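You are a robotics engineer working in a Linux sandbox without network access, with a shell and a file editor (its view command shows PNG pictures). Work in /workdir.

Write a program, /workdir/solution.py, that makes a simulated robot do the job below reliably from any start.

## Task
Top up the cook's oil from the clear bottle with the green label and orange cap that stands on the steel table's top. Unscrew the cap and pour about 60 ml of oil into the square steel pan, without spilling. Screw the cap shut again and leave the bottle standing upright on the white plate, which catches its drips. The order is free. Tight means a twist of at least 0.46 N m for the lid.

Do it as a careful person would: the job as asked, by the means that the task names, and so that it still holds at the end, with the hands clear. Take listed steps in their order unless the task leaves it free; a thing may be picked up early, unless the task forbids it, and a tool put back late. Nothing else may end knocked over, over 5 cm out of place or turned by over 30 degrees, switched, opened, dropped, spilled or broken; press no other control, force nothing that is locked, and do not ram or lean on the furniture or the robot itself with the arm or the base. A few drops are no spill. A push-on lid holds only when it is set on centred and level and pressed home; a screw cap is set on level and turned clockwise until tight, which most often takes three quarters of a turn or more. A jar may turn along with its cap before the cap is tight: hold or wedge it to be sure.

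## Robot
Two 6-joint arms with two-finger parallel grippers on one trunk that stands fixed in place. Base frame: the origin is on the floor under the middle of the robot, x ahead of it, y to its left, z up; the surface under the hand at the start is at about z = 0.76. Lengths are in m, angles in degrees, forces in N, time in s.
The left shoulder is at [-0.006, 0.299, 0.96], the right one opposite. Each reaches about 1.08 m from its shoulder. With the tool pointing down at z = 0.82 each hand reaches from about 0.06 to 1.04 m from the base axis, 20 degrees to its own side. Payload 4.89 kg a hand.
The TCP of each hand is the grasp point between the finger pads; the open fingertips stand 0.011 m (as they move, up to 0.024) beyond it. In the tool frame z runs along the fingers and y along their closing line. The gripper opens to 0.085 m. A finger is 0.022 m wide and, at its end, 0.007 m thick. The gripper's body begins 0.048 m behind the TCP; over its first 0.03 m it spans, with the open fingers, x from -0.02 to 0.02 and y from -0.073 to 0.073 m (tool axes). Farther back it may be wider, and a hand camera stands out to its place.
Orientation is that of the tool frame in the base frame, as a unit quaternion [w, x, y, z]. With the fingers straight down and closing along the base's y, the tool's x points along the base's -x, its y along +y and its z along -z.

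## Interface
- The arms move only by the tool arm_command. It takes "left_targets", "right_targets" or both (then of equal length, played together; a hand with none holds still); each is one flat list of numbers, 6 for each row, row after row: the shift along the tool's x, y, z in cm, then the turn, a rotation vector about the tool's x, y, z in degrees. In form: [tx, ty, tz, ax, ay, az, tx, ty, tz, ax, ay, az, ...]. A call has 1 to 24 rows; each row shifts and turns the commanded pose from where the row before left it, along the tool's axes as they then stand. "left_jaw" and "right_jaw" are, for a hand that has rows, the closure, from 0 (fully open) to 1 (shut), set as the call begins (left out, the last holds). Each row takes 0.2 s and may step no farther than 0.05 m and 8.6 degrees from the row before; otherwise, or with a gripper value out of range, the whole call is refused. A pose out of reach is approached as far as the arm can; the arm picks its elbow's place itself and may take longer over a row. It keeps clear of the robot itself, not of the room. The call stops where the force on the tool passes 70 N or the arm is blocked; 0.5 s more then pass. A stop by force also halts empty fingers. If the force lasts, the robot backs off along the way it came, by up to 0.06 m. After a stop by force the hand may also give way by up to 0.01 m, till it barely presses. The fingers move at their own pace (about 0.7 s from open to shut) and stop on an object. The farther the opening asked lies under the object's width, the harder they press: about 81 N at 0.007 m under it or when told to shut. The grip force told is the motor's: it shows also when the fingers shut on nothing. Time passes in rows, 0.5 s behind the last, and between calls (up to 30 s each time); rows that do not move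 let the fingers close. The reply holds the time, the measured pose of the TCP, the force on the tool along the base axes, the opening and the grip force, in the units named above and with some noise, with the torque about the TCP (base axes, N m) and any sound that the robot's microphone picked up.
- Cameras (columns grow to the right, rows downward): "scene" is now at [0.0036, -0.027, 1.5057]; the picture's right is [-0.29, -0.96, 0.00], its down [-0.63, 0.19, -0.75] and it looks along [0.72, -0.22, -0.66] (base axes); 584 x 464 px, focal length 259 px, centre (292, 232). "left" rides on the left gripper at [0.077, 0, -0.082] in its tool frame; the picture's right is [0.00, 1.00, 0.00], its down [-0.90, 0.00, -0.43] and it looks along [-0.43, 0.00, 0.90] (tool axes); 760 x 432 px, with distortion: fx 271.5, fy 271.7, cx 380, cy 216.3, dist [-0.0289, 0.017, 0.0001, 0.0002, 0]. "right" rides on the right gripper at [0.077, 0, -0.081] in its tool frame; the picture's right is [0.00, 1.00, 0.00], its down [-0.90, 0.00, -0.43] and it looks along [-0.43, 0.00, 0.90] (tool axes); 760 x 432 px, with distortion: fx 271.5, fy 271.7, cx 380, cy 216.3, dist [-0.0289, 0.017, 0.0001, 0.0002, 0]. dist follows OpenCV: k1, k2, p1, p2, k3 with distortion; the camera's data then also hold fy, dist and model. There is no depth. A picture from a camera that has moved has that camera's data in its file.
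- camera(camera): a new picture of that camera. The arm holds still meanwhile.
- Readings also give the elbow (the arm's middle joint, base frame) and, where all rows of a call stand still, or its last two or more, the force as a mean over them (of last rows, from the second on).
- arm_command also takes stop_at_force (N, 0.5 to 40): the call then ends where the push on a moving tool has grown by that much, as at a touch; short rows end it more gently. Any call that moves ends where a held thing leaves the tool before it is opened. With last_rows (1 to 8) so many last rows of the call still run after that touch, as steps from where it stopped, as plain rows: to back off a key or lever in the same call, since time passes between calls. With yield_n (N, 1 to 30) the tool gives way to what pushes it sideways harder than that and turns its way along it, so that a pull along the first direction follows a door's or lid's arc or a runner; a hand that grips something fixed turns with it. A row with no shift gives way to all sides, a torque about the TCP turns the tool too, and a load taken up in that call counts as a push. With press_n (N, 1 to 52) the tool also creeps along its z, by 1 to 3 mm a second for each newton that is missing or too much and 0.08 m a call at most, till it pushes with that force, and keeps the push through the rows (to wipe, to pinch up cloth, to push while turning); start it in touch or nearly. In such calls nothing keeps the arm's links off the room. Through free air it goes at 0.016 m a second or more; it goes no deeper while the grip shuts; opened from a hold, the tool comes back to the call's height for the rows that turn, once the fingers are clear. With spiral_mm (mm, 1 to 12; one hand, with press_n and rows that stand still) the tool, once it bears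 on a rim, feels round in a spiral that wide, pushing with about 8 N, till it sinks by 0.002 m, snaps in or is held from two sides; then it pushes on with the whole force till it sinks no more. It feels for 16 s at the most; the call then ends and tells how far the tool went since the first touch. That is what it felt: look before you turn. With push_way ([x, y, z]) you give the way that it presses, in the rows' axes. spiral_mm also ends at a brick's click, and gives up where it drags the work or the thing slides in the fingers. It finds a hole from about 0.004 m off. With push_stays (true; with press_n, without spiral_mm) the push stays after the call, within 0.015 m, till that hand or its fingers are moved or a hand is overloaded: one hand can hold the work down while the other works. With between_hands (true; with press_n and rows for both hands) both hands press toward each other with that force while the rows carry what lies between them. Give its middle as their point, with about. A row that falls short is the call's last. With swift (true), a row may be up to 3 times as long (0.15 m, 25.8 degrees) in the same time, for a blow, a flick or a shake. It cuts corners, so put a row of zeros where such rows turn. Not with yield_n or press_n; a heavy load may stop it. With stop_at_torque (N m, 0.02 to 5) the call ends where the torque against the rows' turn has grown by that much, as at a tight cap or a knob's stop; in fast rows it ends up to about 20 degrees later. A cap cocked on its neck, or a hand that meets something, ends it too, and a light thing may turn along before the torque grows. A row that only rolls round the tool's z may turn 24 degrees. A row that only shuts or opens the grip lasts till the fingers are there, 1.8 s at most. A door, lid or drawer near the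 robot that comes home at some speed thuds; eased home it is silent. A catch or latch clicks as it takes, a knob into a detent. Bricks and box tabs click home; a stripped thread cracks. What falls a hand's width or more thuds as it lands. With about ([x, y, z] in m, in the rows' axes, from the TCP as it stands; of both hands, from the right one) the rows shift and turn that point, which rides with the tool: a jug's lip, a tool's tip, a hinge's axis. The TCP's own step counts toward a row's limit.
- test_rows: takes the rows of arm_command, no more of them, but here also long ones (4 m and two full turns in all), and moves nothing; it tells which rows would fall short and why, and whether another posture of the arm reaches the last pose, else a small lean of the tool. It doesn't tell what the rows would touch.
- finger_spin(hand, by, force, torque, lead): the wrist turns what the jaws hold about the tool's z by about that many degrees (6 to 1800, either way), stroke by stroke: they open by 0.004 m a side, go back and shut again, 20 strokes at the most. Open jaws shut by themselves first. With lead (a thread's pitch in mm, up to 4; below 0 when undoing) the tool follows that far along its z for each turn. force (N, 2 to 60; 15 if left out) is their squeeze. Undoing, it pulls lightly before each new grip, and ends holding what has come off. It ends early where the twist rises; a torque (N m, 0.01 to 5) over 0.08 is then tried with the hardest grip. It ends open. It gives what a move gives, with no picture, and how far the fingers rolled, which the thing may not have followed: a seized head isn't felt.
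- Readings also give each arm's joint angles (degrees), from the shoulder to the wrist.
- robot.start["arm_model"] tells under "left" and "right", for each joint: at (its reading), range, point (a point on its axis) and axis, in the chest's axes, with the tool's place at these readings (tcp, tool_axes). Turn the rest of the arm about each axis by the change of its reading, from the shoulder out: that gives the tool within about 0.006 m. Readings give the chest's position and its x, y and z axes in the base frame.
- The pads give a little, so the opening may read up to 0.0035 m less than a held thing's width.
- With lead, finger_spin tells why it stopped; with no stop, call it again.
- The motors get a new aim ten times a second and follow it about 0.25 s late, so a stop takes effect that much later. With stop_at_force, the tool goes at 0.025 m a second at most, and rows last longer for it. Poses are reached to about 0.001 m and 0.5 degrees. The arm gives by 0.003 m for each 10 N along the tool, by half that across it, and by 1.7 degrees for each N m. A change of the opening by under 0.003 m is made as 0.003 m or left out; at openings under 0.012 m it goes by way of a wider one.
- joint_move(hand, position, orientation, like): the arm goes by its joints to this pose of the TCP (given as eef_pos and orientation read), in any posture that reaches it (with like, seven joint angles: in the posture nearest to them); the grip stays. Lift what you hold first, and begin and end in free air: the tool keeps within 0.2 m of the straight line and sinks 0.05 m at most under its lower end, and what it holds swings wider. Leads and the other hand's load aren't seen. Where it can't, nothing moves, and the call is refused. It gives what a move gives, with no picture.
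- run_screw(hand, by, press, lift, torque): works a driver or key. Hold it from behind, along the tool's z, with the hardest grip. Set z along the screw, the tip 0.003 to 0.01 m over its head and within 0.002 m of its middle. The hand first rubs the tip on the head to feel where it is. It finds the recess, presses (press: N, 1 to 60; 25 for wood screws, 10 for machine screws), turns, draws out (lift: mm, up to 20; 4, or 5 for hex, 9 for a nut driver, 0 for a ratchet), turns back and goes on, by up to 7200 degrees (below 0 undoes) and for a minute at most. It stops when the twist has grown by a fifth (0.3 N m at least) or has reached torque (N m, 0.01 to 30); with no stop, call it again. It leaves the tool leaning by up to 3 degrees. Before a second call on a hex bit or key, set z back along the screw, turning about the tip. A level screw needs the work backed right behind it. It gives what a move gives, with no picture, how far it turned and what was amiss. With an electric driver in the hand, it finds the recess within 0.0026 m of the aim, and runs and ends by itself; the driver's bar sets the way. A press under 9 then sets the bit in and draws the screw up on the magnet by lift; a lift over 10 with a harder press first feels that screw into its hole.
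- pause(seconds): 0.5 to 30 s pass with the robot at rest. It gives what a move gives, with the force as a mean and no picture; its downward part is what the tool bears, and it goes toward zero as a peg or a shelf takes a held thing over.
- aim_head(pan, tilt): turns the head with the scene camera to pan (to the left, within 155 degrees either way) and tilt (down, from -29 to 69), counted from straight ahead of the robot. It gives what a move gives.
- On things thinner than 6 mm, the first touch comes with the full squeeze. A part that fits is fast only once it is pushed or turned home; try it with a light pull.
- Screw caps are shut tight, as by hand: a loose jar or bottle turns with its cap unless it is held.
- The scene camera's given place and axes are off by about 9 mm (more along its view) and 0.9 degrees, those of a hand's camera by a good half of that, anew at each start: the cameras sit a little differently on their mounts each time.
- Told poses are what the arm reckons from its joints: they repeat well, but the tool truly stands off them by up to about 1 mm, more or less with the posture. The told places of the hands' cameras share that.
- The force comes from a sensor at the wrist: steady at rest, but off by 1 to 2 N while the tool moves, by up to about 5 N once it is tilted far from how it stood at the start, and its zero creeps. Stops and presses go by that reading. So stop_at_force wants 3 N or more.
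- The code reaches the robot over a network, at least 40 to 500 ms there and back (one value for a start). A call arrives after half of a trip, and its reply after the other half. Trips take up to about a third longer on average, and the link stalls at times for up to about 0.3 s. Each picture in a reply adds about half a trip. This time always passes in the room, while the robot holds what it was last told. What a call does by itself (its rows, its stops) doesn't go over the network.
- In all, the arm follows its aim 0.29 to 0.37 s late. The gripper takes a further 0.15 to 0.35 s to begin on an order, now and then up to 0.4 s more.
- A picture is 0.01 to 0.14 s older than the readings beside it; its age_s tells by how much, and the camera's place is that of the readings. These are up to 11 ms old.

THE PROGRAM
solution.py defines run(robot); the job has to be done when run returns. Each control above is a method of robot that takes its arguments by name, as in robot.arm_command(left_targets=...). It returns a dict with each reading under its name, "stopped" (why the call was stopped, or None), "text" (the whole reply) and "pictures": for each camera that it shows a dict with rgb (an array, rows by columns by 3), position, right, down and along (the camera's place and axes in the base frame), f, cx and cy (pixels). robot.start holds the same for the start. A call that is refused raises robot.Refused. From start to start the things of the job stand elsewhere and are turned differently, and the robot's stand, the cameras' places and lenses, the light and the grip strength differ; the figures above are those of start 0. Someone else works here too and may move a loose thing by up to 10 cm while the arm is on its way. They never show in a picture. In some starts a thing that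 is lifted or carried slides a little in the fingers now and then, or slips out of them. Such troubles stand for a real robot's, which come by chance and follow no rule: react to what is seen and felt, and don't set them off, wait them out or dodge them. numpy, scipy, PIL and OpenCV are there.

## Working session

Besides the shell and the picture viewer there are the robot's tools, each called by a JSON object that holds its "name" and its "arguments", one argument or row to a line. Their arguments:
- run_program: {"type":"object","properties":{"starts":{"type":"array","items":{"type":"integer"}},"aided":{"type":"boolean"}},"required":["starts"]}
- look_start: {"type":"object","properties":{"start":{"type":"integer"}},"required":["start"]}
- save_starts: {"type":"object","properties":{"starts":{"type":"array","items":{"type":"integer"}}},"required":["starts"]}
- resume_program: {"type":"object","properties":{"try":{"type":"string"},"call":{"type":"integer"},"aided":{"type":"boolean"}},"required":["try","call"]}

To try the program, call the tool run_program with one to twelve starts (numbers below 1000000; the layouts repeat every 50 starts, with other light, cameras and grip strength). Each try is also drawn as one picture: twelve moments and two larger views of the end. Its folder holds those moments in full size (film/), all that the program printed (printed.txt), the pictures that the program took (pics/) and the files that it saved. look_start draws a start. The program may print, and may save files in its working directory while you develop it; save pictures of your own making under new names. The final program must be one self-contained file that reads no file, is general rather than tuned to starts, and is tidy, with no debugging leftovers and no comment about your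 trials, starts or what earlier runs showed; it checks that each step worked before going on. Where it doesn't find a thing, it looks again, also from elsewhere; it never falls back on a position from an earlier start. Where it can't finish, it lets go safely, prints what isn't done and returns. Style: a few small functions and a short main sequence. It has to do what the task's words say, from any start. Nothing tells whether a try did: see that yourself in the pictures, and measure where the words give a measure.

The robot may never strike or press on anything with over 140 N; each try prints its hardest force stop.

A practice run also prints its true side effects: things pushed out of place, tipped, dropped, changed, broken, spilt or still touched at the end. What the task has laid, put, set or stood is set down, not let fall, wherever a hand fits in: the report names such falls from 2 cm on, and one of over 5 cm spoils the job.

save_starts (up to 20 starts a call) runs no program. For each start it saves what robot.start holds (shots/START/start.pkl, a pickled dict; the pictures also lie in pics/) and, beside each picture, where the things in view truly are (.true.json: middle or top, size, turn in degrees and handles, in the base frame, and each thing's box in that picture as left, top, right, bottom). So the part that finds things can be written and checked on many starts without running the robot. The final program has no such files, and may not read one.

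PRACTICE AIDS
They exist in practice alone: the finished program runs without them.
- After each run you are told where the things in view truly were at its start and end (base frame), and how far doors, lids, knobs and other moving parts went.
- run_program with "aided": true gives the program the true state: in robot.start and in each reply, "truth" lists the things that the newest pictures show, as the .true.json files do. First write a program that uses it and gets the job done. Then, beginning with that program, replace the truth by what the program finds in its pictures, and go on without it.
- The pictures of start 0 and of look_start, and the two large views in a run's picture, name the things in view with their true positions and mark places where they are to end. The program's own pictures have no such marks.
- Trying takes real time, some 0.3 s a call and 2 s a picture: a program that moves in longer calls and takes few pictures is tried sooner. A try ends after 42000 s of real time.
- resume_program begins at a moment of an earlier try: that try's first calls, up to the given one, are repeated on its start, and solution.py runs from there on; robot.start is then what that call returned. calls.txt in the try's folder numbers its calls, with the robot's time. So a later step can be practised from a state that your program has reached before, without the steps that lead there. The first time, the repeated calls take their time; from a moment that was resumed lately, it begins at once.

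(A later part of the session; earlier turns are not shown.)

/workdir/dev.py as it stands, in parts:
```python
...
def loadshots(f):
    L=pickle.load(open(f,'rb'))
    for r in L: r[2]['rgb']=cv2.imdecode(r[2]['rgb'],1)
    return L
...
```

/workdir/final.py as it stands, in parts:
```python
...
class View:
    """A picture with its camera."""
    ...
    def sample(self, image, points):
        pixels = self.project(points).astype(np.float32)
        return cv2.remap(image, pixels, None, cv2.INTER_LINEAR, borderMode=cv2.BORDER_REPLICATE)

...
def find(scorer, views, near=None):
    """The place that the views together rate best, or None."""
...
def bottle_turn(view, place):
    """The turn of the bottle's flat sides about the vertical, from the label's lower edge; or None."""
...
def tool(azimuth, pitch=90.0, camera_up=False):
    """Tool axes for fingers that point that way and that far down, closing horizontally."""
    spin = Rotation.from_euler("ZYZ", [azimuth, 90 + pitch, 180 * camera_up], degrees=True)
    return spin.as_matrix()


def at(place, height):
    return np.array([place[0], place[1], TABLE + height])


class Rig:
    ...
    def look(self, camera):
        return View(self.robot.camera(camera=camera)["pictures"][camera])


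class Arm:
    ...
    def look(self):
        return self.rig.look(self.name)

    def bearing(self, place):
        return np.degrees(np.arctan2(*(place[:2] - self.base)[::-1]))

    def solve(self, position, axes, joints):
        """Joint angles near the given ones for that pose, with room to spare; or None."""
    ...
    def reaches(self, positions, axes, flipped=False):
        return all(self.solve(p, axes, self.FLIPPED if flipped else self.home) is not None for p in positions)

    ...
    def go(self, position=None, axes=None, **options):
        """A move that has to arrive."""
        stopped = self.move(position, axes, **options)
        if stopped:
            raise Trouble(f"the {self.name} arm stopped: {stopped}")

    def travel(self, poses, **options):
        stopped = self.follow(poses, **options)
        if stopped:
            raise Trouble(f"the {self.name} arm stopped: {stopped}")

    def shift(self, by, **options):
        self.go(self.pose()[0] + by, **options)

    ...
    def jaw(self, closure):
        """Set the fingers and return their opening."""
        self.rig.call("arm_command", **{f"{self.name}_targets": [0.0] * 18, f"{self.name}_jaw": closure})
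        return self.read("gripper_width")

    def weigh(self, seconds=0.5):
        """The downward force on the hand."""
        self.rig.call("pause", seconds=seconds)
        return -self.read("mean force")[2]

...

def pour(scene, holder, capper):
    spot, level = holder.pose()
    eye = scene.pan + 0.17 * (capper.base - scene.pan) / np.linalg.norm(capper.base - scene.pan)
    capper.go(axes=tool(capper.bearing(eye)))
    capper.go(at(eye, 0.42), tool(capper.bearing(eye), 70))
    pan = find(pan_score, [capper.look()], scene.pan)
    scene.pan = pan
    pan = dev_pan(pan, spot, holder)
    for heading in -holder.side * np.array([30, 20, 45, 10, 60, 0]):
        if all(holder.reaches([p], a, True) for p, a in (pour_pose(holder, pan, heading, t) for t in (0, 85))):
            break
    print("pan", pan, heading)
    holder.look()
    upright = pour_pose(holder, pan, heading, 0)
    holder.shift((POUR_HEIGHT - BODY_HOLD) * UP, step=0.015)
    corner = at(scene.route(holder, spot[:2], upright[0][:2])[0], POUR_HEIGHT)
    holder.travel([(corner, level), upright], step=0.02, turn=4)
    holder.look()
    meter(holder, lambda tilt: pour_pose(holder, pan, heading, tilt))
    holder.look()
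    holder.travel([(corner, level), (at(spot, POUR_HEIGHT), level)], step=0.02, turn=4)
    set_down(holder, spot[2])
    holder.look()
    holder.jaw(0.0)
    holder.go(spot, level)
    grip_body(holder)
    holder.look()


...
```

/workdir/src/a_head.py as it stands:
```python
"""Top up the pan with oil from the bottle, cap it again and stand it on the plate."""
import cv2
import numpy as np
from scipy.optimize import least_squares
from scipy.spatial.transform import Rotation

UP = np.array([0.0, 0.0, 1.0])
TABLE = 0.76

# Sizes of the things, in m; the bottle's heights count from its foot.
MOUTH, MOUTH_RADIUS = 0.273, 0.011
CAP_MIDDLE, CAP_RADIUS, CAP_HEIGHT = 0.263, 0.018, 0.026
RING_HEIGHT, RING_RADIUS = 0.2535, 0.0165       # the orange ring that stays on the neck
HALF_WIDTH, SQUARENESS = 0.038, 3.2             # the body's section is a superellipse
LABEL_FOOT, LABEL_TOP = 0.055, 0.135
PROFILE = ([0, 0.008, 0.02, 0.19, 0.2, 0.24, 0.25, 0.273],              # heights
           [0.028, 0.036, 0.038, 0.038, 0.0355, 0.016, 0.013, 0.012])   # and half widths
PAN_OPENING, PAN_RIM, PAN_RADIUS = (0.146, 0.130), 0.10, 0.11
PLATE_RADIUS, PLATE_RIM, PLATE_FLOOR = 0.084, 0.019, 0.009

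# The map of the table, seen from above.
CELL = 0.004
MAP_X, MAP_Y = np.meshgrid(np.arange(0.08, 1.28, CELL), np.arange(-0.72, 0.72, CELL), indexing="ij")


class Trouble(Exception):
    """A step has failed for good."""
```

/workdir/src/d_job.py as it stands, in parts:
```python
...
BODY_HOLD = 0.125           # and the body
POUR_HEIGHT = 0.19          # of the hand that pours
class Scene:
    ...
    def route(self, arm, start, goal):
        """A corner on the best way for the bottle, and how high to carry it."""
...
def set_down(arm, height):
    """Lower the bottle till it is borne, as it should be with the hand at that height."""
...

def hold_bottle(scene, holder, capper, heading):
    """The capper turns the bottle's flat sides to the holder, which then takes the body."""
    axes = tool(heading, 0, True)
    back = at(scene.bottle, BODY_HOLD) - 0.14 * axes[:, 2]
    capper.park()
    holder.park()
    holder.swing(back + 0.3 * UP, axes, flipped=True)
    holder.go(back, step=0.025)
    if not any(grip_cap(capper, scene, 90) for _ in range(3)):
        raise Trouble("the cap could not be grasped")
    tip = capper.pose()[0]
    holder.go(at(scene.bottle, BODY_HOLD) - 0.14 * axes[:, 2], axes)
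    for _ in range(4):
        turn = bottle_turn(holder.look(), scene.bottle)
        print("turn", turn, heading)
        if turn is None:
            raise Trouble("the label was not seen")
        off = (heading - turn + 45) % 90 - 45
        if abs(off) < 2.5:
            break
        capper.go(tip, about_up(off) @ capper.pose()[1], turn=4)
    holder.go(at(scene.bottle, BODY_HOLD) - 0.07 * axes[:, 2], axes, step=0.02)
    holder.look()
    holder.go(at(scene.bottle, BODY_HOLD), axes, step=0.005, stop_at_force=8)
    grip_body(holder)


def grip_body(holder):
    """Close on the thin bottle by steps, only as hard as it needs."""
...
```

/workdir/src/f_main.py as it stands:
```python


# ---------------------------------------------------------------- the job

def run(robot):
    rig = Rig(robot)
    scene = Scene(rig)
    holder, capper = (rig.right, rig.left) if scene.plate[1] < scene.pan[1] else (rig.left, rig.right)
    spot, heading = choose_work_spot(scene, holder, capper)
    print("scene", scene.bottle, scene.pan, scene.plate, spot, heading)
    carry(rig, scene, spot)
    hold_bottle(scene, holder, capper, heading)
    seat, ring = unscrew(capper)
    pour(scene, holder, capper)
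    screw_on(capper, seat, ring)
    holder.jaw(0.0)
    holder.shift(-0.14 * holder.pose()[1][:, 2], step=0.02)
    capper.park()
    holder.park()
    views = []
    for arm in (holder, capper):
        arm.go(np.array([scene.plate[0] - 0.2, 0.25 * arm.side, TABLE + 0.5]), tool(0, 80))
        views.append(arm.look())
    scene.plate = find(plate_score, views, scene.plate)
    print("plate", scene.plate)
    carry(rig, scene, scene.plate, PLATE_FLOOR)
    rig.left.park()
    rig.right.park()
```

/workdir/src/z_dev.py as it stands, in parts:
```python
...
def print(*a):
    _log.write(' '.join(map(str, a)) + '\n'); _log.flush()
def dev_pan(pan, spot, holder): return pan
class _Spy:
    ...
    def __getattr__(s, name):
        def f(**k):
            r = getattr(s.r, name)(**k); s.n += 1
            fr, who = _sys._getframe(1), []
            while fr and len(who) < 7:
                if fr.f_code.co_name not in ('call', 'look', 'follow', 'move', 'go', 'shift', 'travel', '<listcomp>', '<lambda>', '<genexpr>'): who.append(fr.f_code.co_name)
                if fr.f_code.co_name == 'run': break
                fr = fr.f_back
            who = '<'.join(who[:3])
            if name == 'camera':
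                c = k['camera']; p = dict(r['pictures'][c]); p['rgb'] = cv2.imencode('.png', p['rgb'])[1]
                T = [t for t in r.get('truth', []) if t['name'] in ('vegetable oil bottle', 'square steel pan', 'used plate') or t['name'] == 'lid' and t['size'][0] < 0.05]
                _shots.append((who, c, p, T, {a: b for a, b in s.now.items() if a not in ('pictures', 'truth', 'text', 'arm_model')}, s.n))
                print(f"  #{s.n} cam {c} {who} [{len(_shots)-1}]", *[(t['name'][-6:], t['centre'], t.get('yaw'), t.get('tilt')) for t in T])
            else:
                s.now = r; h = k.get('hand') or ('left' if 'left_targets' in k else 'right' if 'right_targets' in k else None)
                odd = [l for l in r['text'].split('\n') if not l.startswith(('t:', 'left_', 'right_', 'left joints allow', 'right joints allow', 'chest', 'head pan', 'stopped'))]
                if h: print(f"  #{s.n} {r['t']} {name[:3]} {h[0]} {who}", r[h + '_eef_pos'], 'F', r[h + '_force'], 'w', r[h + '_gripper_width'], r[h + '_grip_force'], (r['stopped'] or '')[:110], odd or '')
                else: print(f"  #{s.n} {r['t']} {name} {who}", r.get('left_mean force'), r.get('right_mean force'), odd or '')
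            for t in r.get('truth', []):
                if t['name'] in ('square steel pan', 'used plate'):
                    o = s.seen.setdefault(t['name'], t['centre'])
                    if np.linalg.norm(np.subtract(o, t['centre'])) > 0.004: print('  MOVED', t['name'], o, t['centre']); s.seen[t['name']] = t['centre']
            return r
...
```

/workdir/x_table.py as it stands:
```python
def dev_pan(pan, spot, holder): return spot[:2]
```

```bash
cd /workdir; cp -r src old/src_v2; cat > src/e_pour.py <<'E'


# ---------------------------------------------------------------- pouring

DOSE = 60.0                 # ml
ML_PER_M = 18000.0          # what the lying bottle loses as its oil sinks


def near_wall(height, across):
    """Points of the held bottle's wall on the camera's side, in the tool's frame."""
    half = np.interp(height, *PROFILE)
    depth = half * np.maximum(1 - np.abs(across / half) ** SQUARENESS, 0) ** (1 / SQUARENESS)
    return np.dstack([height - BODY_HOLD, across, -depth])


def label_edge(view, tip, axes):
    """The point of the near wall at which the label's upper edge shows."""
    wall = near_wall(*np.meshgrid(LABEL_TOP + np.arange(-0.022, 0.018, 0.0002), np.linspace(-0.015, 0.015, 61),
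                                  indexing="ij"))
    red, green, _ = cv2.split(view.sample(view.rgb.astype(np.float32), tip + wall @ axes.T))
    greenness = cv2.GaussianBlur((green - red) / (green + red + 20), (0, 0), 3).mean(axis=1)
    return wall[np.gradient(greenness).argmin(), 30]


def wall_offset(views, tip, axes):
    """How much farther the wall is from the camera than reckoned: two rays meet at the label's edge."""
    eyes = np.array([(view.position - tip) @ axes for view in views])
    rays = np.array([label_edge(view, tip, axes) for view in views]) - eyes
    lengths = np.linalg.solve((rays * [[1], [-1]])[:, ::2].T, (eyes[1] - eyes[0])[::2])
    offset = (eyes[0] + lengths[0] * rays[0])[2] + HALF_WIDTH
    print("offset", offset)
    return offset if abs(offset) < 0.013 else 0.0


def oil_level(view, tip, axes):
    """How high the oil stands over the hand in the lying bottle, from its edge on the near wall; or None."""
    height, across = np.meshgrid(np.arange(0.142, 0.205, 0.001), np.arange(-0.026, 0.026, 0.0001), indexing="ij")
    wall = near_wall(height, across) @ axes.T
    red, green, blue = cv2.split(view.sample(view.rgb.astype(np.float32), tip + wall))
    amber = np.clip((red - green) / (red + green + 10), 0, 1) + np.clip((red - blue) / (red + blue + 10), 0, 1) / 2
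    levels, edges = np.arange(-0.02, 0.03, 0.00005), []
    for slope in np.linspace(-0.03, 0.03, 9):
        above = wall[..., 2] + slope * (height - height.mean())
        count, total = (np.convolve(np.histogram(above, levels, weights=w)[0], np.ones(20), "same")
                        for w in (None, amber))
        mean = np.where(count > 400, total / np.maximum(count, 1), np.nan)
        step = np.nan_to_num(mean[:-20] - mean[20:])
        edges.append((step.max(), levels[step.argmax() + 10]))
    contrast, level = max(edges)
    print(f"   level {level * 1000:.2f} contrast {contrast:.2f} tilt {np.degrees(np.arccos(axes[2, 0])):.2f}")
    return level if contrast > 0.075 else None


def pour_pose(holder, pan, heading, tilt):
    """The hand's pose with the bottle leaning that far, its lip over the pan."""
    level = tool(heading, 0, True)
    toward = holder.side * level[:, 1]
    lean = np.radians(tilt)
    lip = MOUTH_RADIUS * np.cos(lean) + (MOUTH - BODY_HOLD) * np.sin(lean)
    axes = Rotation.from_rotvec(lean * np.cross(UP, toward)).as_matrix() @ level
    return at(pan, POUR_HEIGHT) - (lip + 0.012 if tilt else 0.2) * toward, axes


class Meter:
    """Doses the oil by watching it sink in the bottle; the bottle's weight is the safeguard."""

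    def __init__(self, holder, pose, offset):
        self.holder, self.pose, self.offset = holder, pose, offset
        self.tilt = self.weight = None

    def read(self, tilt):
        """The oil in the bottle at that tilt, in ml from no zero in particular; or None."""
        if tilt != self.tilt:
            self.holder.go(*self.pose(tilt), turn=3)
        self.tilt, self.weight = tilt, self.holder.weigh()
        tip, axes = self.holder.pose()
        level = oil_level(self.holder.look(), tip + self.offset * axes[:, 2], axes)
        return None if level is None else level * ML_PER_M

    def lean_till_it_runs(self):
        """Return the last few tilts before the oil ran, with their readings."""
        marks, weights = [], []
        for tilt in np.arange(76, 89, 0.8):
            oil = self.read(tilt)
            weights.append(self.weight)
            self.lightest = np.median(weights[:5]) - 1.0
            if self.weight < self.lightest:
                break
            if oil is not None:
                if len(marks) >= 4 and oil < np.mean(marks[-4:], axis=0)[1] - 12:
                    return np.array(marks[-5:-1])
                marks.append((tilt, oil))
        raise Trouble("the oil was not seen to run")

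    def drain(self, tilt, goal):
        """Keep a thin stream running till the reading is about to reach the goal; return the last tilt."""
        last, then = None, None
        while tilt < 92 and self.weight > self.lightest:
            oil, now = self.read(tilt), self.holder.rig.now["t"]
            if oil is None:
                break
            if last is not None:
                flow = max(last - oil, 0) / (now - then)
                print(f"   to go {oil - goal:.1f} flow {flow:.1f} felt {(self.lightest + 1 - self.weight) / 0.009:.0f}")
                if oil - min(flow, 6) * 1.3 < goal:
                    break
                tilt += 0.5 * (flow < 2.5)
            last, then = oil, now
        return tilt

    def dose(self):
        """Pour, measure at the marked tilts, and add what is missing; return the ml poured."""
        marks = self.lean_till_it_runs()
        tilt, goal = self.tilt, marks[:, 1].mean() - DOSE + 3
        for _ in range(3):
            tilt = self.drain(tilt, goal)
            self.holder.go(*self.pose(marks[0, 0] - 2))
            losses = [full - oil for mark, full in marks if (oil := self.read(mark)) is not None]
            if not losses:
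                raise Trouble("the oil's level was not seen")
            poured = np.mean(losses)
            print("POURED", poured, np.array(losses))
            if poured > DOSE - 7:
                break
            goal = marks[:, 1].mean() - DOSE if _ == 0 else goal - (DOSE - poured)
        return poured


def pour(scene, holder, capper, from_afar):
    spot, level = holder.pose()
    offset = wall_offset([from_afar, holder.look()], spot, level)
    eye = scene.pan + 0.17 * (capper.base - scene.pan) / np.linalg.norm(capper.base - scene.pan)
    capper.go(axes=tool(capper.bearing(eye)))
    capper.go(at(eye, 0.42), tool(capper.bearing(eye), 70))
    pan = find(pan_score, [capper.look()], scene.pan)
    scene.pan = pan
    pan = dev_pan(pan, spot, holder)
    for heading in -holder.side * np.array([30, 20, 45, 10, 60, 0]):
        if all(holder.reaches([p], a, True) for p, a in (pour_pose(holder, pan, heading, t) for t in (0, 85))):
            break
    print("pan", pan, heading)
    upright = pour_pose(holder, pan, heading, 0)
    holder.shift((POUR_HEIGHT - BODY_HOLD) * UP, step=0.015)
    corner = at(scene.route(holder, spot[:2], upright[0][:2])[0], POUR_HEIGHT)
    holder.travel([(corner, level), upright], step=0.02, turn=4)
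    holder.look()
    print("pan again", find(pan_score, [capper.look()], scene.pan))
    pose = lambda tilt: pour_pose(holder, pan, heading, tilt)
    holder.travel([pose(45), pose(60), pose(72)], step=0.01, turn=4)
    print("pan again", find(pan_score, [capper.look()], scene.pan))
    Meter(holder, pose, offset).dose()
    holder.travel([pose(60), pose(45), pose(0)], step=0.01, turn=4)
    holder.look()
    holder.travel([(corner, level), (at(spot, POUR_HEIGHT), level)], step=0.02, turn=4)
    set_down(holder, spot[2])
    holder.look()
    holder.jaw(0.0)
    holder.go(spot, level)
    grip_body(holder)
    holder.look()
E
python3 - <<'E'
import re
p='/workdir/src/d_job.py'; s=open(p).read()
s=s.replace("""        turn = bottle_turn(holder.look(), scene.bottle)
""","""        from_afar = holder.look()
        turn = bottle_turn(from_afar, scene.bottle)
""")
s=s.replace("""    holder.go(at(scene.bottle, BODY_HOLD) - 0.07 * axes[:, 2], axes, step=0.02)
    holder.look()
    holder.go(at(scene.bottle, BODY_HOLD), axes, step=0.005, stop_at_force=8)
    grip_body(holder)
""","""    holder.go(at(scene.bottle, BODY_HOLD) - 0.07 * axes[:, 2], axes, step=0.02)
    holder.go(at(scene.bottle, BODY_HOLD), axes, step=0.005, stop_at_force=8)
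    grip_body(holder)
    return from_afar
""")
open(p,'w').write(s)
p='/workdir/src/f_main.py'; s=open(p).read()
s=s.replace("    hold_bottle(scene","    from_afar = hold_bottle(scene").replace("pour(scene, holder, capper)","pour(scene, holder, capper, from_afar)")
open(p,'w').write(s)
p='/workdir/src/a_head.py'; s=open(p).read()
s=s.replace("0.084, 0.019, 0.009","0.084, 0.019, 0.006"); open(p,'w').write(s)
p='/workdir/src/z_dev.py'; s=open(p).read()
s=s.replace("""            for t in r.get('truth', []):
""","""            for t in r.get('truth', []) if name == 'camera' else []:
                if t['name'] == 'vegetable oil bottle' or t['name'] == 'lid' and t['size'][0] < 0.05:
                    for h in ('left', 'right'):
                        if 0.02 < s.now[h + '_gripper_width'] < 0.08 and (s.now[h + '_gripper_width'] < 0.05) == (t['name'] == 'lid'):
                            rel = (t['centre'] - np.array(s.now[h + '_eef_pos'])) @ Rotation.from_quat(np.roll(s.now[h + '_orientation'], -1)).as_matrix()
                            o = s.seen.setdefault(h, rel)
                            if np.linalg.norm(o - rel) > 0.0035: print('  SLID', h, t['name'], o, rel); s.seen[h] = rel
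            if name == 'finger_spin': s.seen.pop(k['hand'], None)
            for h in ('left', 'right'):
                if h + '_jaw' in k: s.seen.pop(h, None)
            for t in r.get('truth', []):
""")
open(p,'w').write(s)
E
./build.sh dev x_table.py; python3 --version; python3 - <<'E'
from dev import *
exec(open('final.py').read())
import time
def pose(now,h): return np.array(now[h+'_eef_pos']),Rotation.from_quat(np.roll(now[h+'_orientation'],-1)).as_matrix()
L=loadshots('data/r10/1.pkl'); h='right'
H=[x for x in L if x[0].startswith('hold_bottle')]; hand=[x for x in L if x[0].startswith('pour') and x[1]==h][0]
o=wall_offset([View(H[-2][2]),View(hand[2])],*pose(hand[4],h))
for x in [x for x in L if x[0].startswith('gauge')][3:8]:
    t,a=pose(x[4],h); t0=time.time(); oil_level(View(x[2]),t+o*a[:,2],a); print(time.time()-t0)
E
```

```text
Python 3.13.15
offset -0.000749390480413066
   level 16.60 contrast 0.22 tilt 73.84
0.02053999900817871
   level 16.60 contrast 0.29 tilt 77.67
0.01407003402709961
   level 16.55 contrast 0.27 tilt 78.28
0.012886524200439453
   level 15.85 contrast 0.29 tilt 79.01
0.013460397720336914
   level 16.25 contrast 0.25 tilt 80.15
0.013237714767456055
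```

{"name": "run_program", "arguments": {
  "starts": [2,4,6,7,9,11,12,13],
  "aided": true
}}

```text
start 2: the program ran to its end; ended at 343 s after 196 calls; force stops 0; side effects: spilled 90 ml or g; something was spilt; picture: runs/012_start2/film.png
truly, at the start (base frame, m): vegetable oil bottle middle [0.972, -0.115, 0.896], turned -33.0 degrees; square steel pan middle [0.84, 0.126, 0.81], turned -124.0 degrees; used plate middle [0.716, -0.302, 0.77], turned -121.0 degrees; egg middle [0.504, 0.212, 0.856], turned 1.0 degrees; egg middle [0.533, 0.271, 0.84], turned -20.0 degrees; egg middle [0.524, 0.193, 0.82], turned -7.0 degrees; egg middle [0.562, 0.244, 0.82], turned 135.0 degrees; egg middle [0.499, 0.238, 0.817], turned 36.0 degrees; egg middle [0.499, 0.29, 0.823], turned -55.0 degrees; steel basin middle [0.603, 0.261, 0.822], turned -90.0 degrees; egg middle [0.565, 0.309, 0.82], turned -18.0 degrees; egg middle [0.552, 0.181, 0.785], turned -166.0 degrees; egg middle [0.522, 0.333, 0.826], turned 90.0 degrees; egg middle [0.599, 0.181, 0.785], turned 173.0 degrees; egg middle [0.531, 0.228, 0.785], turned 104.0 degrees; egg middle [0.579, 0.223, 0.785], turned 149.0 degrees
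truly, at the end (base frame, m): vegetable oil bottle middle [0.724, -0.297, 0.903], turned -69.0 degrees; square steel pan middle [0.84, 0.126, 0.81], turned -124.0 degrees; used plate middle [0.716, -0.302, 0.77], turned -121.0 degrees; lid middle [0.724, -0.297, 1.034], turned 89.0 degrees; egg middle [0.504, 0.212, 0.856], turned 1.0 degrees; egg middle [0.533, 0.271, 0.84], turned -20.0 degrees; egg middle [0.499, 0.29, 0.823], turned -55.0 degrees; egg middle [0.522, 0.333, 0.826], turned 90.0 degrees

start 4: the program ran to its end; ended at 158 s after 81 calls; force stops 0; side effects: oil bottle tipped; oil bottle is still touched; oil bottle/cap is still touched; picture: runs/012_start4/film.png
truly, at the start (base frame, m): vegetable oil bottle middle [0.909, 0.106, 0.896], turned 9.0 degrees; square steel pan middle [0.69, 0.176, 0.81], turned -124.0 degrees; used plate middle [0.586, -0.161, 0.77], turned -84.0 degrees; egg middle [0.354, 0.262, 0.856], turned 1.0 degrees; egg middle [0.383, 0.321, 0.84], turned -20.0 degrees; egg middle [0.374, 0.243, 0.82], turned -7.0 degrees; egg middle [0.412, 0.294, 0.82], turned 135.0 degrees
truly, at the end (base frame, m): vegetable oil bottle middle [0.488, -0.095, 0.952], turned -41.0 degrees; square steel pan middle [0.69, 0.176, 0.81], turned -124.0 degrees; used plate middle [0.586, -0.161, 0.77], turned -84.0 degrees; lid middle [0.532, 0.229, 1.168], turned -173.0 degrees; dough crumb middle [0.52, 0.065, 0.761], turned -90.0 degrees; dough crumb middle [0.541, 0.064, 0.761], turned -90.0 degrees; fried crumb middle [0.595, 0.121, 0.761], turned -90.0 degrees; egg middle [0.491, 0.219, 0.785], turned 87.0 degrees; egg middle [0.354, 0.262, 0.856], turned 1.0 degrees; blue paper slip middle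 [0.636, 0.185, 0.76], its own corners [[0.629, 0.215, 0.76], [0.618, 0.159, 0.76], [0.643, 0.155, 0.76], [0.654, 0.211, 0.76]], 100% lying open; egg middle [0.449, 0.231, 0.785], turned 173.0 degrees; egg middle [0.383, 0.321, 0.84], turned -20.0 degrees; egg middle [0.412, 0.294, 0.82], turned 135.0 degrees; steel basin middle [0.453, 0.311, 0.822], turned -90.0 degrees; egg middle [0.46, 0.379, 0.822], turned 93.0 degrees; egg middle [0.528, 0.26, 0.785], turned 119.0 degrees
FAILED 746, in dose
    marks = self.lean_till_it_runs()
  File "solution.py", line 726, in lean_till_it_runs
    raise Trouble("the oil was not seen to run")
<run_path>.Trouble: the oil was not seen to run

start 6: the program ran to its end; ended at 316 s after 195 calls; force stops 0; side effects: spilled 44 ml or g; something was spilt; picture: runs/012_start6/film.png
truly, at the start (base frame, m): vegetable oil bottle middle [0.98, -0.066, 0.896], turned -115.0 degrees; square steel pan middle [0.84, 0.126, 0.81], turned -124.0 degrees; used plate middle [0.717, -0.235, 0.77], turned 23.0 degrees; egg middle [0.504, 0.212, 0.856], turned 1.0 degrees; egg middle [0.533, 0.271, 0.84], turned -20.0 degrees; egg middle [0.524, 0.193, 0.82], turned -7.0 degrees; egg middle [0.562, 0.244, 0.82], turned 135.0 degrees; egg middle [0.499, 0.238, 0.817], turned 36.0 degrees; egg middle [0.499, 0.29, 0.823], turned -55.0 degrees; steel basin middle [0.604, 0.261, 0.822], turned -90.0 degrees; egg middle [0.565, 0.309, 0.82], turned -18.0 degrees; egg middle [0.552, 0.181, 0.785], turned -166.0 degrees; egg middle [0.522, 0.333, 0.826], turned 90.0 degrees; egg middle [0.599, 0.181, 0.785], turned 173.0 degrees; egg middle [0.531, 0.228, 0.785], turned 104.0 degrees; egg middle [0.579, 0.223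, 0.785], turned 149.0 degrees
truly, at the end (base frame, m): vegetable oil bottle middle [0.722, -0.244, 0.903], turned -155.0 degrees; square steel pan middle [0.84, 0.126, 0.81], turned -124.0 degrees; used plate middle [0.717, -0.235, 0.77], turned 23.0 degrees; lid middle [0.721, -0.244, 1.034], turned -42.0 degrees; egg middle [0.504, 0.212, 0.856], turned 1.0 degrees; egg middle [0.533, 0.27, 0.84], turned -20.0 degrees; egg middle [0.499, 0.29, 0.823], turned -55.0 degrees; egg middle [0.522, 0.333, 0.826], turned 90.0 degrees

start 7: the program ran to its end; ended at 339 s after 176 calls; force stops 0; side effects: spilled 68 ml or g; something was spilt; picture: runs/012_start7/film.png
truly, at the start (base frame, m): vegetable oil bottle middle [0.961, -0.144, 0.896], turned -138.0 degrees; square steel pan middle [0.84, 0.076, 0.81], turned -124.0 degrees; used plate middle [0.742, -0.278, 0.77], turned -112.0 degrees; egg middle [0.504, 0.162, 0.856], turned 1.0 degrees; egg middle [0.533, 0.221, 0.84], turned -20.0 degrees; egg middle [0.524, 0.143, 0.82], turned -7.0 degrees; egg middle [0.499, 0.188, 0.817], turned 36.0 degrees; egg middle [0.499, 0.24, 0.823], turned -55.0 degrees; egg middle [0.562, 0.194, 0.82], turned 135.0 degrees; egg middle [0.522, 0.283, 0.826], turned 90.0 degrees; egg middle [0.565, 0.259, 0.82], turned -18.0 degrees; steel basin middle [0.604, 0.211, 0.822], turned -90.0 degrees; egg middle [0.531, 0.178, 0.785], turned 104.0 degrees; egg middle [0.552, 0.131, 0.785], turned -166.0 degrees; egg middle [0.51, 0.219, 0.785], turned -13.0 degrees; egg middle [0.558, 0.309, 0.827], turned 163.0 degrees
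truly, at the end (base frame, m): vegetable oil bottle middle [0.747, -0.277, 0.903], turned -155.0 degrees; square steel pan middle [0.84, 0.076, 0.81], turned -124.0 degrees; used plate middle [0.742, -0.278, 0.77], turned -112.0 degrees; lid middle [0.747, -0.277, 1.034], turned -13.0 degrees; egg middle [0.504, 0.162, 0.856], turned 1.0 degrees; egg middle [0.533, 0.221, 0.84], turned -20.0 degrees; egg middle [0.522, 0.283, 0.826], turned 90.0 degrees; egg middle [0.499, 0.24, 0.823], turned -55.0 degrees; egg middle [0.558, 0.309, 0.827], turned 163.0 degrees

start 9: the program ran to its end; ended at 386 s after 182 calls; force stops 0; side effects: spilled 72 ml or g; something was spilt; picture: runs/012_start9/film.png
truly, at the start (base frame, m): vegetable oil bottle middle [0.885, 0.082, 0.896], turned 66.0 degrees; square steel pan middle [0.69, 0.176, 0.81], turned -124.0 degrees; used plate middle [0.581, -0.198, 0.77], turned -15.0 degrees; egg middle [0.354, 0.262, 0.856], turned 1.0 degrees; egg middle [0.383, 0.321, 0.84], turned -20.0 degrees; egg middle [0.412, 0.294, 0.82], turned 135.0 degrees; steel basin middle [0.453, 0.311, 0.822], turned -90.0 degrees; egg middle [0.46, 0.379, 0.822], turned 93.0 degrees; egg middle [0.46, 0.42, 0.838], turned -32.0 degrees; egg middle [0.374, 0.243, 0.82], turned -7.0 degrees; egg middle [0.415, 0.359, 0.82], turned -18.0 degrees; egg middle [0.506, 0.406, 0.823], turned 155.0 degrees; egg middle [0.349, 0.288, 0.817], turned 36.0 degrees; egg middle [0.408, 0.409, 0.827], turned 163.0 degrees; egg middle [0.349, 0.34, 0.823], turned -55.0 degrees; egg middle [0.372, 0.383, 0.826], turned 90.0 degrees
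truly, at the end (base frame, m): vegetable oil bottle middle [0.583, -0.19, 0.903], turned 6.0 degrees; square steel pan middle [0.69, 0.176, 0.81], turned -124.0 degrees; used plate middle [0.581, -0.198, 0.77], turned -15.0 degrees; lid middle [0.583, -0.19, 1.034], turned 85.0 degrees; egg middle [0.354, 0.262, 0.856], turned 1.0 degrees; egg middle [0.383, 0.321, 0.84], turned -20.0 degrees; egg middle [0.46, 0.42, 0.838], turned -32.0 degrees; egg middle [0.412, 0.294, 0.82], turned 135.0 degrees; egg middle [0.415, 0.359, 0.82], turned -18.0 degrees; egg middle [0.46, 0.379, 0.822], turned 93.0 degrees; steel basin middle [0.453, 0.311, 0.822], turned -90.0 degrees; egg middle [0.372, 0.383, 0.826], turned 90.0 degrees; egg middle [0.408, 0.409, 0.827], turned 163.0 degrees

start 11: the program ran to its end; ended at 304 s after 190 calls; force stops 0; side effects: spilled 74 ml or g; something was spilt; picture: runs/012_start11/film.png
truly, at the start (base frame, m): vegetable oil bottle middle [0.896, -0.135, 0.896], turned -109.0 degrees; square steel pan middle [0.79, 0.126, 0.81], turned -124.0 degrees; used plate middle [0.695, -0.322, 0.77], turned 174.0 degrees; egg middle [0.454, 0.212, 0.856], turned 1.0 degrees; egg middle [0.474, 0.193, 0.82], turned -7.0 degrees; egg middle [0.483, 0.271, 0.84], turned -20.0 degrees; egg middle [0.449, 0.238, 0.817], turned 36.0 degrees; egg middle [0.512, 0.244, 0.82], turned 135.0 degrees; egg middle [0.449, 0.29, 0.823], turned -55.0 degrees; egg middle [0.502, 0.181, 0.785], turned -166.0 degrees; steel basin middle [0.553, 0.261, 0.822], turned -90.0 degrees; egg middle [0.515, 0.309, 0.82], turned -18.0 degrees; egg middle [0.549, 0.181, 0.785], turned 173.0 degrees; egg middle [0.481, 0.228, 0.785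], turned 104.0 degrees; egg middle [0.472, 0.333, 0.826], turned 90.0 degrees
truly, at the end (base frame, m): vegetable oil bottle middle [0.693, -0.321, 0.903], turned -158.0 degrees; square steel pan middle [0.79, 0.126, 0.81], turned -124.0 degrees; used plate middle [0.695, -0.322, 0.77], turned 174.0 degrees; lid middle [0.693, -0.321, 1.034], turned -45.0 degrees; egg middle [0.454, 0.212, 0.856], turned 1.0 degrees; egg middle [0.483, 0.271, 0.84], turned -20.0 degrees; egg middle [0.472, 0.333, 0.826], turned 90.0 degrees; egg middle [0.449, 0.29, 0.823], turned -55.0 degrees; egg middle [0.508, 0.359, 0.827], turned 163.0 degrees; egg middle [0.56, 0.37, 0.838], turned -32.0 degrees; egg middle [0.515, 0.309, 0.82], turned -18.0 degrees; egg middle [0.449, 0.238, 0.817], turned 36.0 degrees; egg middle [0.512, 0.244, 0.82], turned 135.0 degrees

start 12: the program ran to its end; ended at 238 s after 158 calls; force stops 0; side effects: none; picture: runs/012_start12/film.png
truly, at the start (base frame, m): vegetable oil bottle middle [0.861, 0.139, 0.896], turned 175.0 degrees; square steel pan middle [0.64, 0.226, 0.81], turned -124.0 degrees; used plate middle [0.519, -0.255, 0.77], turned -89.0 degrees; egg middle [0.304, 0.312, 0.856], turned 1.0 degrees
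truly, at the end (base frame, m): vegetable oil bottle middle [0.861, 0.139, 0.896], turned 175.0 degrees; square steel pan middle [0.64, 0.226, 0.81], turned -124.0 degrees; used plate middle [0.519, -0.255, 0.77], turned -89.0 degrees; lid middle [0.861, 0.139, 1.027], turned 175.0 degrees
FAILED  goal)
                 ~~~~~~~~~~~^^^^^^^^^^^^^^^^^^
  File "solution.py", line 535, in take_by_cap
    raise Trouble("the cap could not be grasped")
<run_path>.Trouble: the cap could not be grasped

start 13: the program ran to its end; ended at 333 s after 192 calls; force stops 0; side effects: spilled 57 ml or g; something was spilt; picture: runs/012_start13/film.png
truly, at the start (base frame, m): vegetable oil bottle middle [0.855, 0.166, 0.896], turned -99.0 degrees; square steel pan middle [0.59, 0.276, 0.81], turned -124.0 degrees; used plate middle [0.466, -0.259, 0.77], turned 159.0 degrees; egg middle [0.406, 0.506, 0.823], turned 155.0 degrees; egg middle [0.458, 0.401, 0.789], turned -160.0 degrees; egg middle [0.36, 0.52, 0.838], turned -32.0 degrees; egg middle [0.361, 0.479, 0.822], turned 93.0 degrees; egg middle [0.428, 0.36, 0.785], turned 119.0 degrees; steel basin middle [0.354, 0.411, 0.822], turned -90.0 degrees; lid middle [0.855, 0.166, 1.027], turned -99.0 degrees; egg middle [0.438, 0.44, 0.785], turned 134.0 degrees; fried dough scrap middle [0.484, 0.531, 0.798], turned -90.0 degrees; egg middle [0.408, 0.401, 0.785], turned 64.0 degrees; egg middle [0.429, 0.483, 0.791], turned -51.0 degrees; egg middle [0.312, 0.394, 0.82], turned 135.0 degrees; egg middle [0.283, 0.421, 0.84], turned -20.0 degrees
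truly, at the end (base frame, m): vegetable oil bottle middle [0.472, -0.254, 0.903], turned -146.0 degrees; square steel pan middle [0.59, 0.276, 0.81], turned -124.0 degrees; used plate middle [0.466, -0.259, 0.77], turned 159.0 degrees; lid middle [0.472, -0.254, 1.034], turned -74.0 degrees
```

```bash
cd /workdir; mkdir -p data/r12; for s in 2 4 6 7 9 11 12 13; do d=runs/012_start$s; cp $d/shots.pkl data/r12/$s.pkl; cp $d/log.txt data/r12/$s.txt; done; for s in 2 4 6 7 9 11 13; do echo "=== $s"; grep -E "^offset|POURED|SLID|MOVED|^pan" data/r12/$s.txt; grep -E "level |to go" data/r12/$s.txt | awk '/level/{printf "%s:%s(%s) ",$6,$2,$4} /to go/{printf "[%s f%s] ",$3,$7}'; echo; done
```

```text
=== 2
offset 0.004921303948241328
pan [ 0.6487 -0.086 ] 30
  SLID right vegetable oil bottle [0.0125 0.0002 0.0016] [0.0081 0.     0.001 ]
pan again [0.848 0.124]
pan again [0.848 0.124]
POURED 47.925000000001376 [44.1 51.3 48.6 47.7]
POURED 83.47500000000238 [85.5 90.9 81.9 75.6]
  SLID right vegetable oil bottle [0.0081 0.     0.001 ] [ 0.0023 -0.0001  0.001 ]
75.87:13.20(0.18) 77.20:12.75(0.20) 77.37:13.05(0.20) 78.67:13.05(0.23) 79.01:13.05(0.25) 79.98:13.10(0.29) 81.08:12.90(0.28) 81.44:12.60(0.27) 82.51:11.90(0.25) 82.51:11.05(0.26) 82.51:10.50(0.24) [11.5 f-27] 82.51:10.15(0.25) [5.2 f-21] 78.15:10.60(0.16) 79.16:10.20(0.18) 80.15:10.40(0.19) 80.82:10.25(0.21) 82.41:10.10(0.26) 82.41:10.05(0.26) [6.4 f30] 82.77:9.90(0.23) [3.7 f30] 83.62:8.80(0.24) [-16.1 f43] 78.33:8.30(0.14) 79.32:8.00(0.15) 79.90:8.55(0.15) 80.80:8.70(0.16) 
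=== 4
offset 0.0014560460620545099
pan [0.4128 0.0323] 30
pan again [0.688 0.172]
pan again [0.688 0.172]
76.39:2.90(0.06) 76.74:2.80(0.05) 77.65:2.85(0.05) 
=== 6
offset -0.005434736187636548
pan [ 0.6323 -0.0278] 30
pan again [0.844 0.124]
pan again [0.844 0.124]
POURED 84.30000000000241 [ 82.8 108.   62.1]
  SLID right vegetable oil bottle [ 0.0123 -0.0001  0.0025] [ 0.0042 -0.0003  0.0003]
75.85:-1.40(0.08) 77.00:-1.20(0.08) 77.54:-3.00(0.16) 78.50:-3.00(0.17) 79.20:-3.20(0.22) 79.20:-3.20(0.21) 79.20:-3.20(0.22) [33.0 f0] 79.62:-2.65(0.19) [42.9 f93] 80.11:-2.90(0.21) [38.4 f-19] 80.92:-2.40(0.21) [47.4 f-40] 81.39:-2.45(0.20) [46.5 f-9] 81.39:-2.50(0.21) [45.6 f-10] 82.11:-2.50(0.22) [45.6 f72] 83.02:-2.85(0.23) [39.3 f24] 83.02:-2.80(0.23) [40.2 f24] 83.18:-3.25(0.21) [32.1 f-2] 83.18:-3.35(0.22) [30.3 f-2] 83.53:-3.40(0.23) [29.4 f43] 84.00:-3.40(0.23) [29.4 f-3] 84.94:-4.55(0.22) [8.7 f-14] 84.94:-4.75(0.24) [5.1 f0] 84.94:-5.45(0.21) [-7.5 f4] 76.13:-6.00(0.10) 76.87:-7.20(0.10) 77.71:-6.45(0.12) 
=== 7
offset 0.003608930725166097
  SLID left lid [-0.0002 -0.      0.0139] [0.0006 0.0006 0.0101]
pan [ 0.5986 -0.1365] 30
pan again [0.844 0.076]
pan again [0.844 0.076]
POURED 63.22500000000181 [57.6 72.9 54.  68.4]
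76.21:11.55(0.21) 76.52:11.65(0.22) 77.79:11.60(0.21) 78.31:12.25(0.20) 79.13:11.85(0.21) 80.14:12.45(0.25) 81.02:11.65(0.22) 81.40:12.05(0.21) 82.40:11.60(0.23) 83.24:10.60(0.21) 83.24:9.90(0.25) 83.24:9.65(0.25) [14.7 f47] 83.24:9.60(0.25) [13.8 f56] 83.45:8.70(0.26) [-2.4 f82] 79.07:8.65(0.23) 80.10:8.40(0.23) 80.92:8.65(0.23) 81.30:8.25(0.23) 
=== 9
offset -0.004593047178615674
pan [0.4952 0.0006] 30
  SLID right vegetable oil bottle [0.0122 0.0006 0.0018] [0.004  0.0002 0.0012]
pan again [0.692 0.172]
pan again [0.692 0.172]
POURED 62.10000000000178 [59.4 63.9 67.5 57.6]
  SLID right vegetable oil bottle [0.004  0.0002 0.0012] [-0.0005 -0.0002  0.0008]
  SLID left lid [-0.0009 -0.0007  0.0139] [-0.0003 -0.0002  0.0086]
76.20:14.70(0.21) 76.72:15.25(0.22) 77.56:15.35(0.23) 78.39:14.90(0.18) 79.30:14.90(0.21) 79.91:14.90(0.24) 81.28:15.15(0.19) 81.28:14.95(0.24) 82.12:15.10(0.21) 83.46:13.35(0.22) 83.46:12.80(0.20) 83.46:12.30(0.24) [8.8 f59] 83.46:12.15(0.24) [6.1 f66] 83.46:11.85(0.23) [0.7 f71] 79.31:11.60(0.25) 80.19:11.35(0.28) 80.43:11.40(0.26) 81.58:11.75(0.24) 
=== 11
offset 0.01434685903943924
pan [ 0.6383 -0.0982] 30
pan again [0.788 0.12 ]
pan again [0.788 0.12 ]
POURED 81.67500000000234 [89.1 84.6 80.1 72.9]
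75.97:7.25(0.07) 76.80:7.90(0.08) 77.81:6.15(0.19) 78.07:6.65(0.19) 79.27:6.80(0.20) 79.98:7.00(0.21) 80.83:7.35(0.20) 81.52:7.95(0.22) 82.77:8.65(0.27) 83.20:8.40(0.26) 84.06:8.70(0.27) 84.34:8.55(0.25) 85.96:8.00(0.21) 86.19:6.90(0.23) 86.19:5.95(0.26) 86.19:5.75(0.26) [6.1 f102] 86.19:5.55(0.24) [2.5 f106] 82.37:3.70(0.22) 83.18:3.70(0.22) 84.19:4.25(0.21) 84.62:4.50(0.21) 
=== 13
offset -0.0009763188878947407
pan [0.5246 0.0008] 30
pan again [0.596 0.28 ]
pan again [0.596 0.28 ]
POURED 34.500000000001 [37.8 31.5 34.2]
POURED 46.800000000001354 [52.2 43.2 45. ]
POURED 66.60000000000193 [65.7 71.1 63. ]
76.53:17.95(0.24) 76.53:17.90(0.23) 77.55:17.60(0.24) 78.56:17.05(0.21) 79.31:15.70(0.22) 79.31:15.40(0.23) 79.31:14.85(0.24) [3.6 f17] 76.17:15.85(0.23) 76.76:16.15(0.23) 77.73:15.70(0.25) 79.25:15.60(0.24) 79.25:15.45(0.24) [17.4 f-11] 79.44:14.30(0.25) [-3.3 f7] 76.00:15.05(0.21) 76.95:15.50(0.24) 77.51:15.10(0.26) 79.77:14.05(0.25) 79.77:13.95(0.25) [3.6 f38] 80.04:13.55(0.24) [-3.6 f11] 76.02:14.30(0.22) 76.69:13.95(0.21) 77.50:14.10(0.22) 
```

```bash
cd /workdir; grep -E "^sight|^scene|jaw<|MOVED|SLID" data/r12/12.txt | cut -c1-150 | head -40; sed -n 1,40p data/r12/12.txt | cut -c1-130
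```

```text
scene [0.8671 0.1409] [0.648 0.228] [ 0.528 -0.252] [ 0.592 -0.016] 45
sight [0.8653 0.1382] [0.8632 0.1443] None
sight [0.8654 0.1385] [0.8633 0.1442] None
sight [0.8653 0.1379] [0.8618 0.1438] None
sight [0.8652 0.1384] [0.8618 0.1436] None
sight [0.8649 0.1385] [0.863  0.1444] None
sight [0.8649 0.1383] [0.8633 0.1443] None
  #1 1.8 arm l survey<__init__<run [0.4201, 0.2002, 1.27] F [-0.4, 2.1, 0.3] w 0.0851 0.0  
  #2 cam left survey<__init__<run [0] ('bottle', [0.861, 0.139, 0.896], 175.0, 0) ('el pan', [0.64, 0.226, 0.81], -124.0, 0) (' pl
  #3 3.8 arm r survey<__init__<run [0.4199, -0.2002, 1.2696] F [-0.9, 1.5, 1.1] w 0.0851 0.1  
  #4 cam right survey<__init__<run [1] ('bottle', [0.861, 0.139, 0.896], 175.0, 0) ('el pan', [0.64, 0.226, 0.81], -124.0, 0) (' p
  #5 5.6 arm l survey<__init__<run [0.4997, 0.1996, 1.2708] F [0.1, 2.8, 0.0] w 0.0851 0.0  
  #6 cam left survey<__init__<run [2] ('bottle', [0.861, 0.139, 0.896], 175.0, 0) ('el pan', [0.64, 0.226, 0.81], -124.0, 0) (' pl
  #7 7.4 arm r survey<__init__<run [0.4998, -0.2005, 1.2707] F [0.4, 1.9, 1.5] w 0.0851 0.1  
  #8 cam right survey<__init__<run [3] ('bottle', [0.861, 0.139, 0.896], 175.0, 0) ('el pan', [0.64, 0.226, 0.81], -124.0, 0) (' p
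scene [0.8671 0.1409] [0.648 0.228] [ 0.528 -0.252] [ 0.592 -0.016] 45
  #9 13.8 arm r park<take_by_cap<carry [0.4504, -0.2992, 1.2595] F [-0.5, 0.8, 0.1] w 0.0851 0.0  
  #10 16.4 arm l grip_cap<take_by_cap<carry [0.8217, 0.1562, 1.1579] F [-0.3, 1.2, 0.0] w 0.0851 0.0  
  #11 cam left grip_cap<take_by_cap<carry [4] ('bottle', [0.861, 0.139, 0.896], 175.0, 0) ('el pan', [0.64, 0.226, 0.81], -124.0, 
  #12 18.0 arm l sight_cap<grip_cap<take_by_cap [0.8386, 0.1483, 1.1092] F [-0.2, 1.6, 0.3] w 0.0851 0.1  
  #13 cam left sight_cap<grip_cap<take_by_cap [5] ('bottle', [0.861, 0.139, 0.896], 175.0, 0) ('el pan', [0.64, 0.226, 0.81], -124
  #14 21.6 arm l sight_cap<grip_cap<take_by_cap [0.8376, 0.1484, 1.1091] F [0.3, 1.4, 0.4] w 0.0851 0.1  
  #15 cam left sight_cap<grip_cap<take_by_cap [6] ('bottle', [0.861, 0.139, 0.896], 175.0, 0) ('el pan', [0.64, 0.226, 0.81], -124
  #16 27.7 arm l sight_cap<grip_cap<take_by_cap [0.8378, 0.148, 1.1087] F [0.3, 1.7, 0.1] w 0.0851 0.1  
  #17 cam left sight_cap<grip_cap<take_by_cap [7] ('bottle', [0.861, 0.139, 0.896], 175.0, 0) ('el pan', [0.64, 0.226, 0.81], -124
  #18 31.3 arm l sight_cap<grip_cap<take_by_cap [0.8374, 0.1476, 1.109] F [0.0, 0.4, 0.7] w 0.0851 0.0  
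sight [0.8653 0.1382] [0.8632 0.1443] None
  #19 32.6 arm l grip_cap<take_by_cap<carry [0.821, 0.1537, 1.1559] F [0.1, 1.4, -1.2] w 0.0851 0.1  
  #20 33.8 arm l park<survey_anew<grip_cap [0.7915, 0.1638, 1.1795] F [1.0, 1.4, 0.0] w 0.0851 0.0  
  #21 36.7 arm l park<survey_anew<grip_cap [0.4497, 0.3004, 1.2618] F [0.8, -0.6, 0.2] w 0.0851 0.1  
  #22 37.7 arm r park<survey_anew<grip_cap [0.4503, -0.3006, 1.2607] F [0.0, 0.4, 0.5] w 0.0851 0.2  
  #23 cam scene survey_anew<grip_cap<take_by_cap [8] ('bottle', [0.861, 0.139, 0.896], 175.0, 0) ('el pan', [0.64, 0.226, 0.81], -
  #24 cam left survey_anew<grip_cap<take_by_cap [9] ('bottle', [0.861, 0.139, 0.896], 175.0, 0) ('el pan', [0.64, 0.226, 0.81], -1
  #25 cam right survey_anew<grip_cap<take_by_cap [10] ('bottle', [0.861, 0.139, 0.896], 175.0, 0) ('el pan', [0.64, 0.226, 0.81], 
  #26 40.2 arm l survey<survey_anew<grip_cap [0.4191, 0.2002, 1.27] F [0.8, 1.9, 0.2] w 0.0851 0.1  
  #27 cam left survey<survey_anew<grip_cap [11] ('bottle', [0.861, 0.139, 0.896], 175.0, 0) ('el pan', [0.64, 0.226, 0.81], -124.0
  #28 42.0 arm r survey<survey_anew<grip_cap [0.4199, -0.2006, 1.2692] F [0.8, 1.1, 0.8] w 0.0851 0.0  
  #29 cam right survey<survey_anew<grip_cap [12] ('bottle', [0.861, 0.139, 0.896], 175.0, 0) ('el pan', [0.64, 0.226, 0.81], -124.
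  #30 43.9 arm l survey<survey_anew<grip_cap [0.4999, 0.1996, 1.27] F [-0.5, 2.1, 0.5] w 0.0851 0.1  
  #31 cam left survey<survey_anew<grip_cap [13] ('bottle', [0.861, 0.139, 0.896], 175.0, 0) ('el pan', [0.64, 0.226, 0.81], -124.0
  #32 45.7 arm r survey<survey_anew<grip_cap [0.5005, -0.1994, 1.2703] F [0.2, 2.7, 1.1] w 0.0851 0.0  
  #33 cam right survey<survey_anew<grip_cap [14] ('bottle', [0.861, 0.139, 0.896], 175.0, 0) ('el pan', [0.64, 0.226, 0.81], -124.
  #34 51.8 arm r park<take_by_cap<carry [0.4488, -0.2996, 1.2601] F [-0.5, 0.4, 0.1] w 0.0851 0.1  
  #35 54.4 arm l grip_cap<take_by_cap<carry [0.8241, 0.1551, 1.159] F [-0.6, 0.8, 0.2] w 0.0851 0.2  
  #36 cam left grip_cap<take_by_cap<carry [15] ('bottle', [0.861, 0.139, 0.896], 175.0, 0) ('el pan', [0.64, 0.226, 0.81], -124.0,
  #37 56.0 arm l sight_cap<grip_cap<take_by_cap [0.8389, 0.1472, 1.1095] F [-0.3, 1.3, 0.2] w 0.0851 0.1  
  #38 cam left sight_cap<grip_cap<take_by_cap [16] ('bottle', [0.861, 0.139, 0.896], 175.0, 0) ('el pan', [0.64, 0.226, 0.81], -12
```

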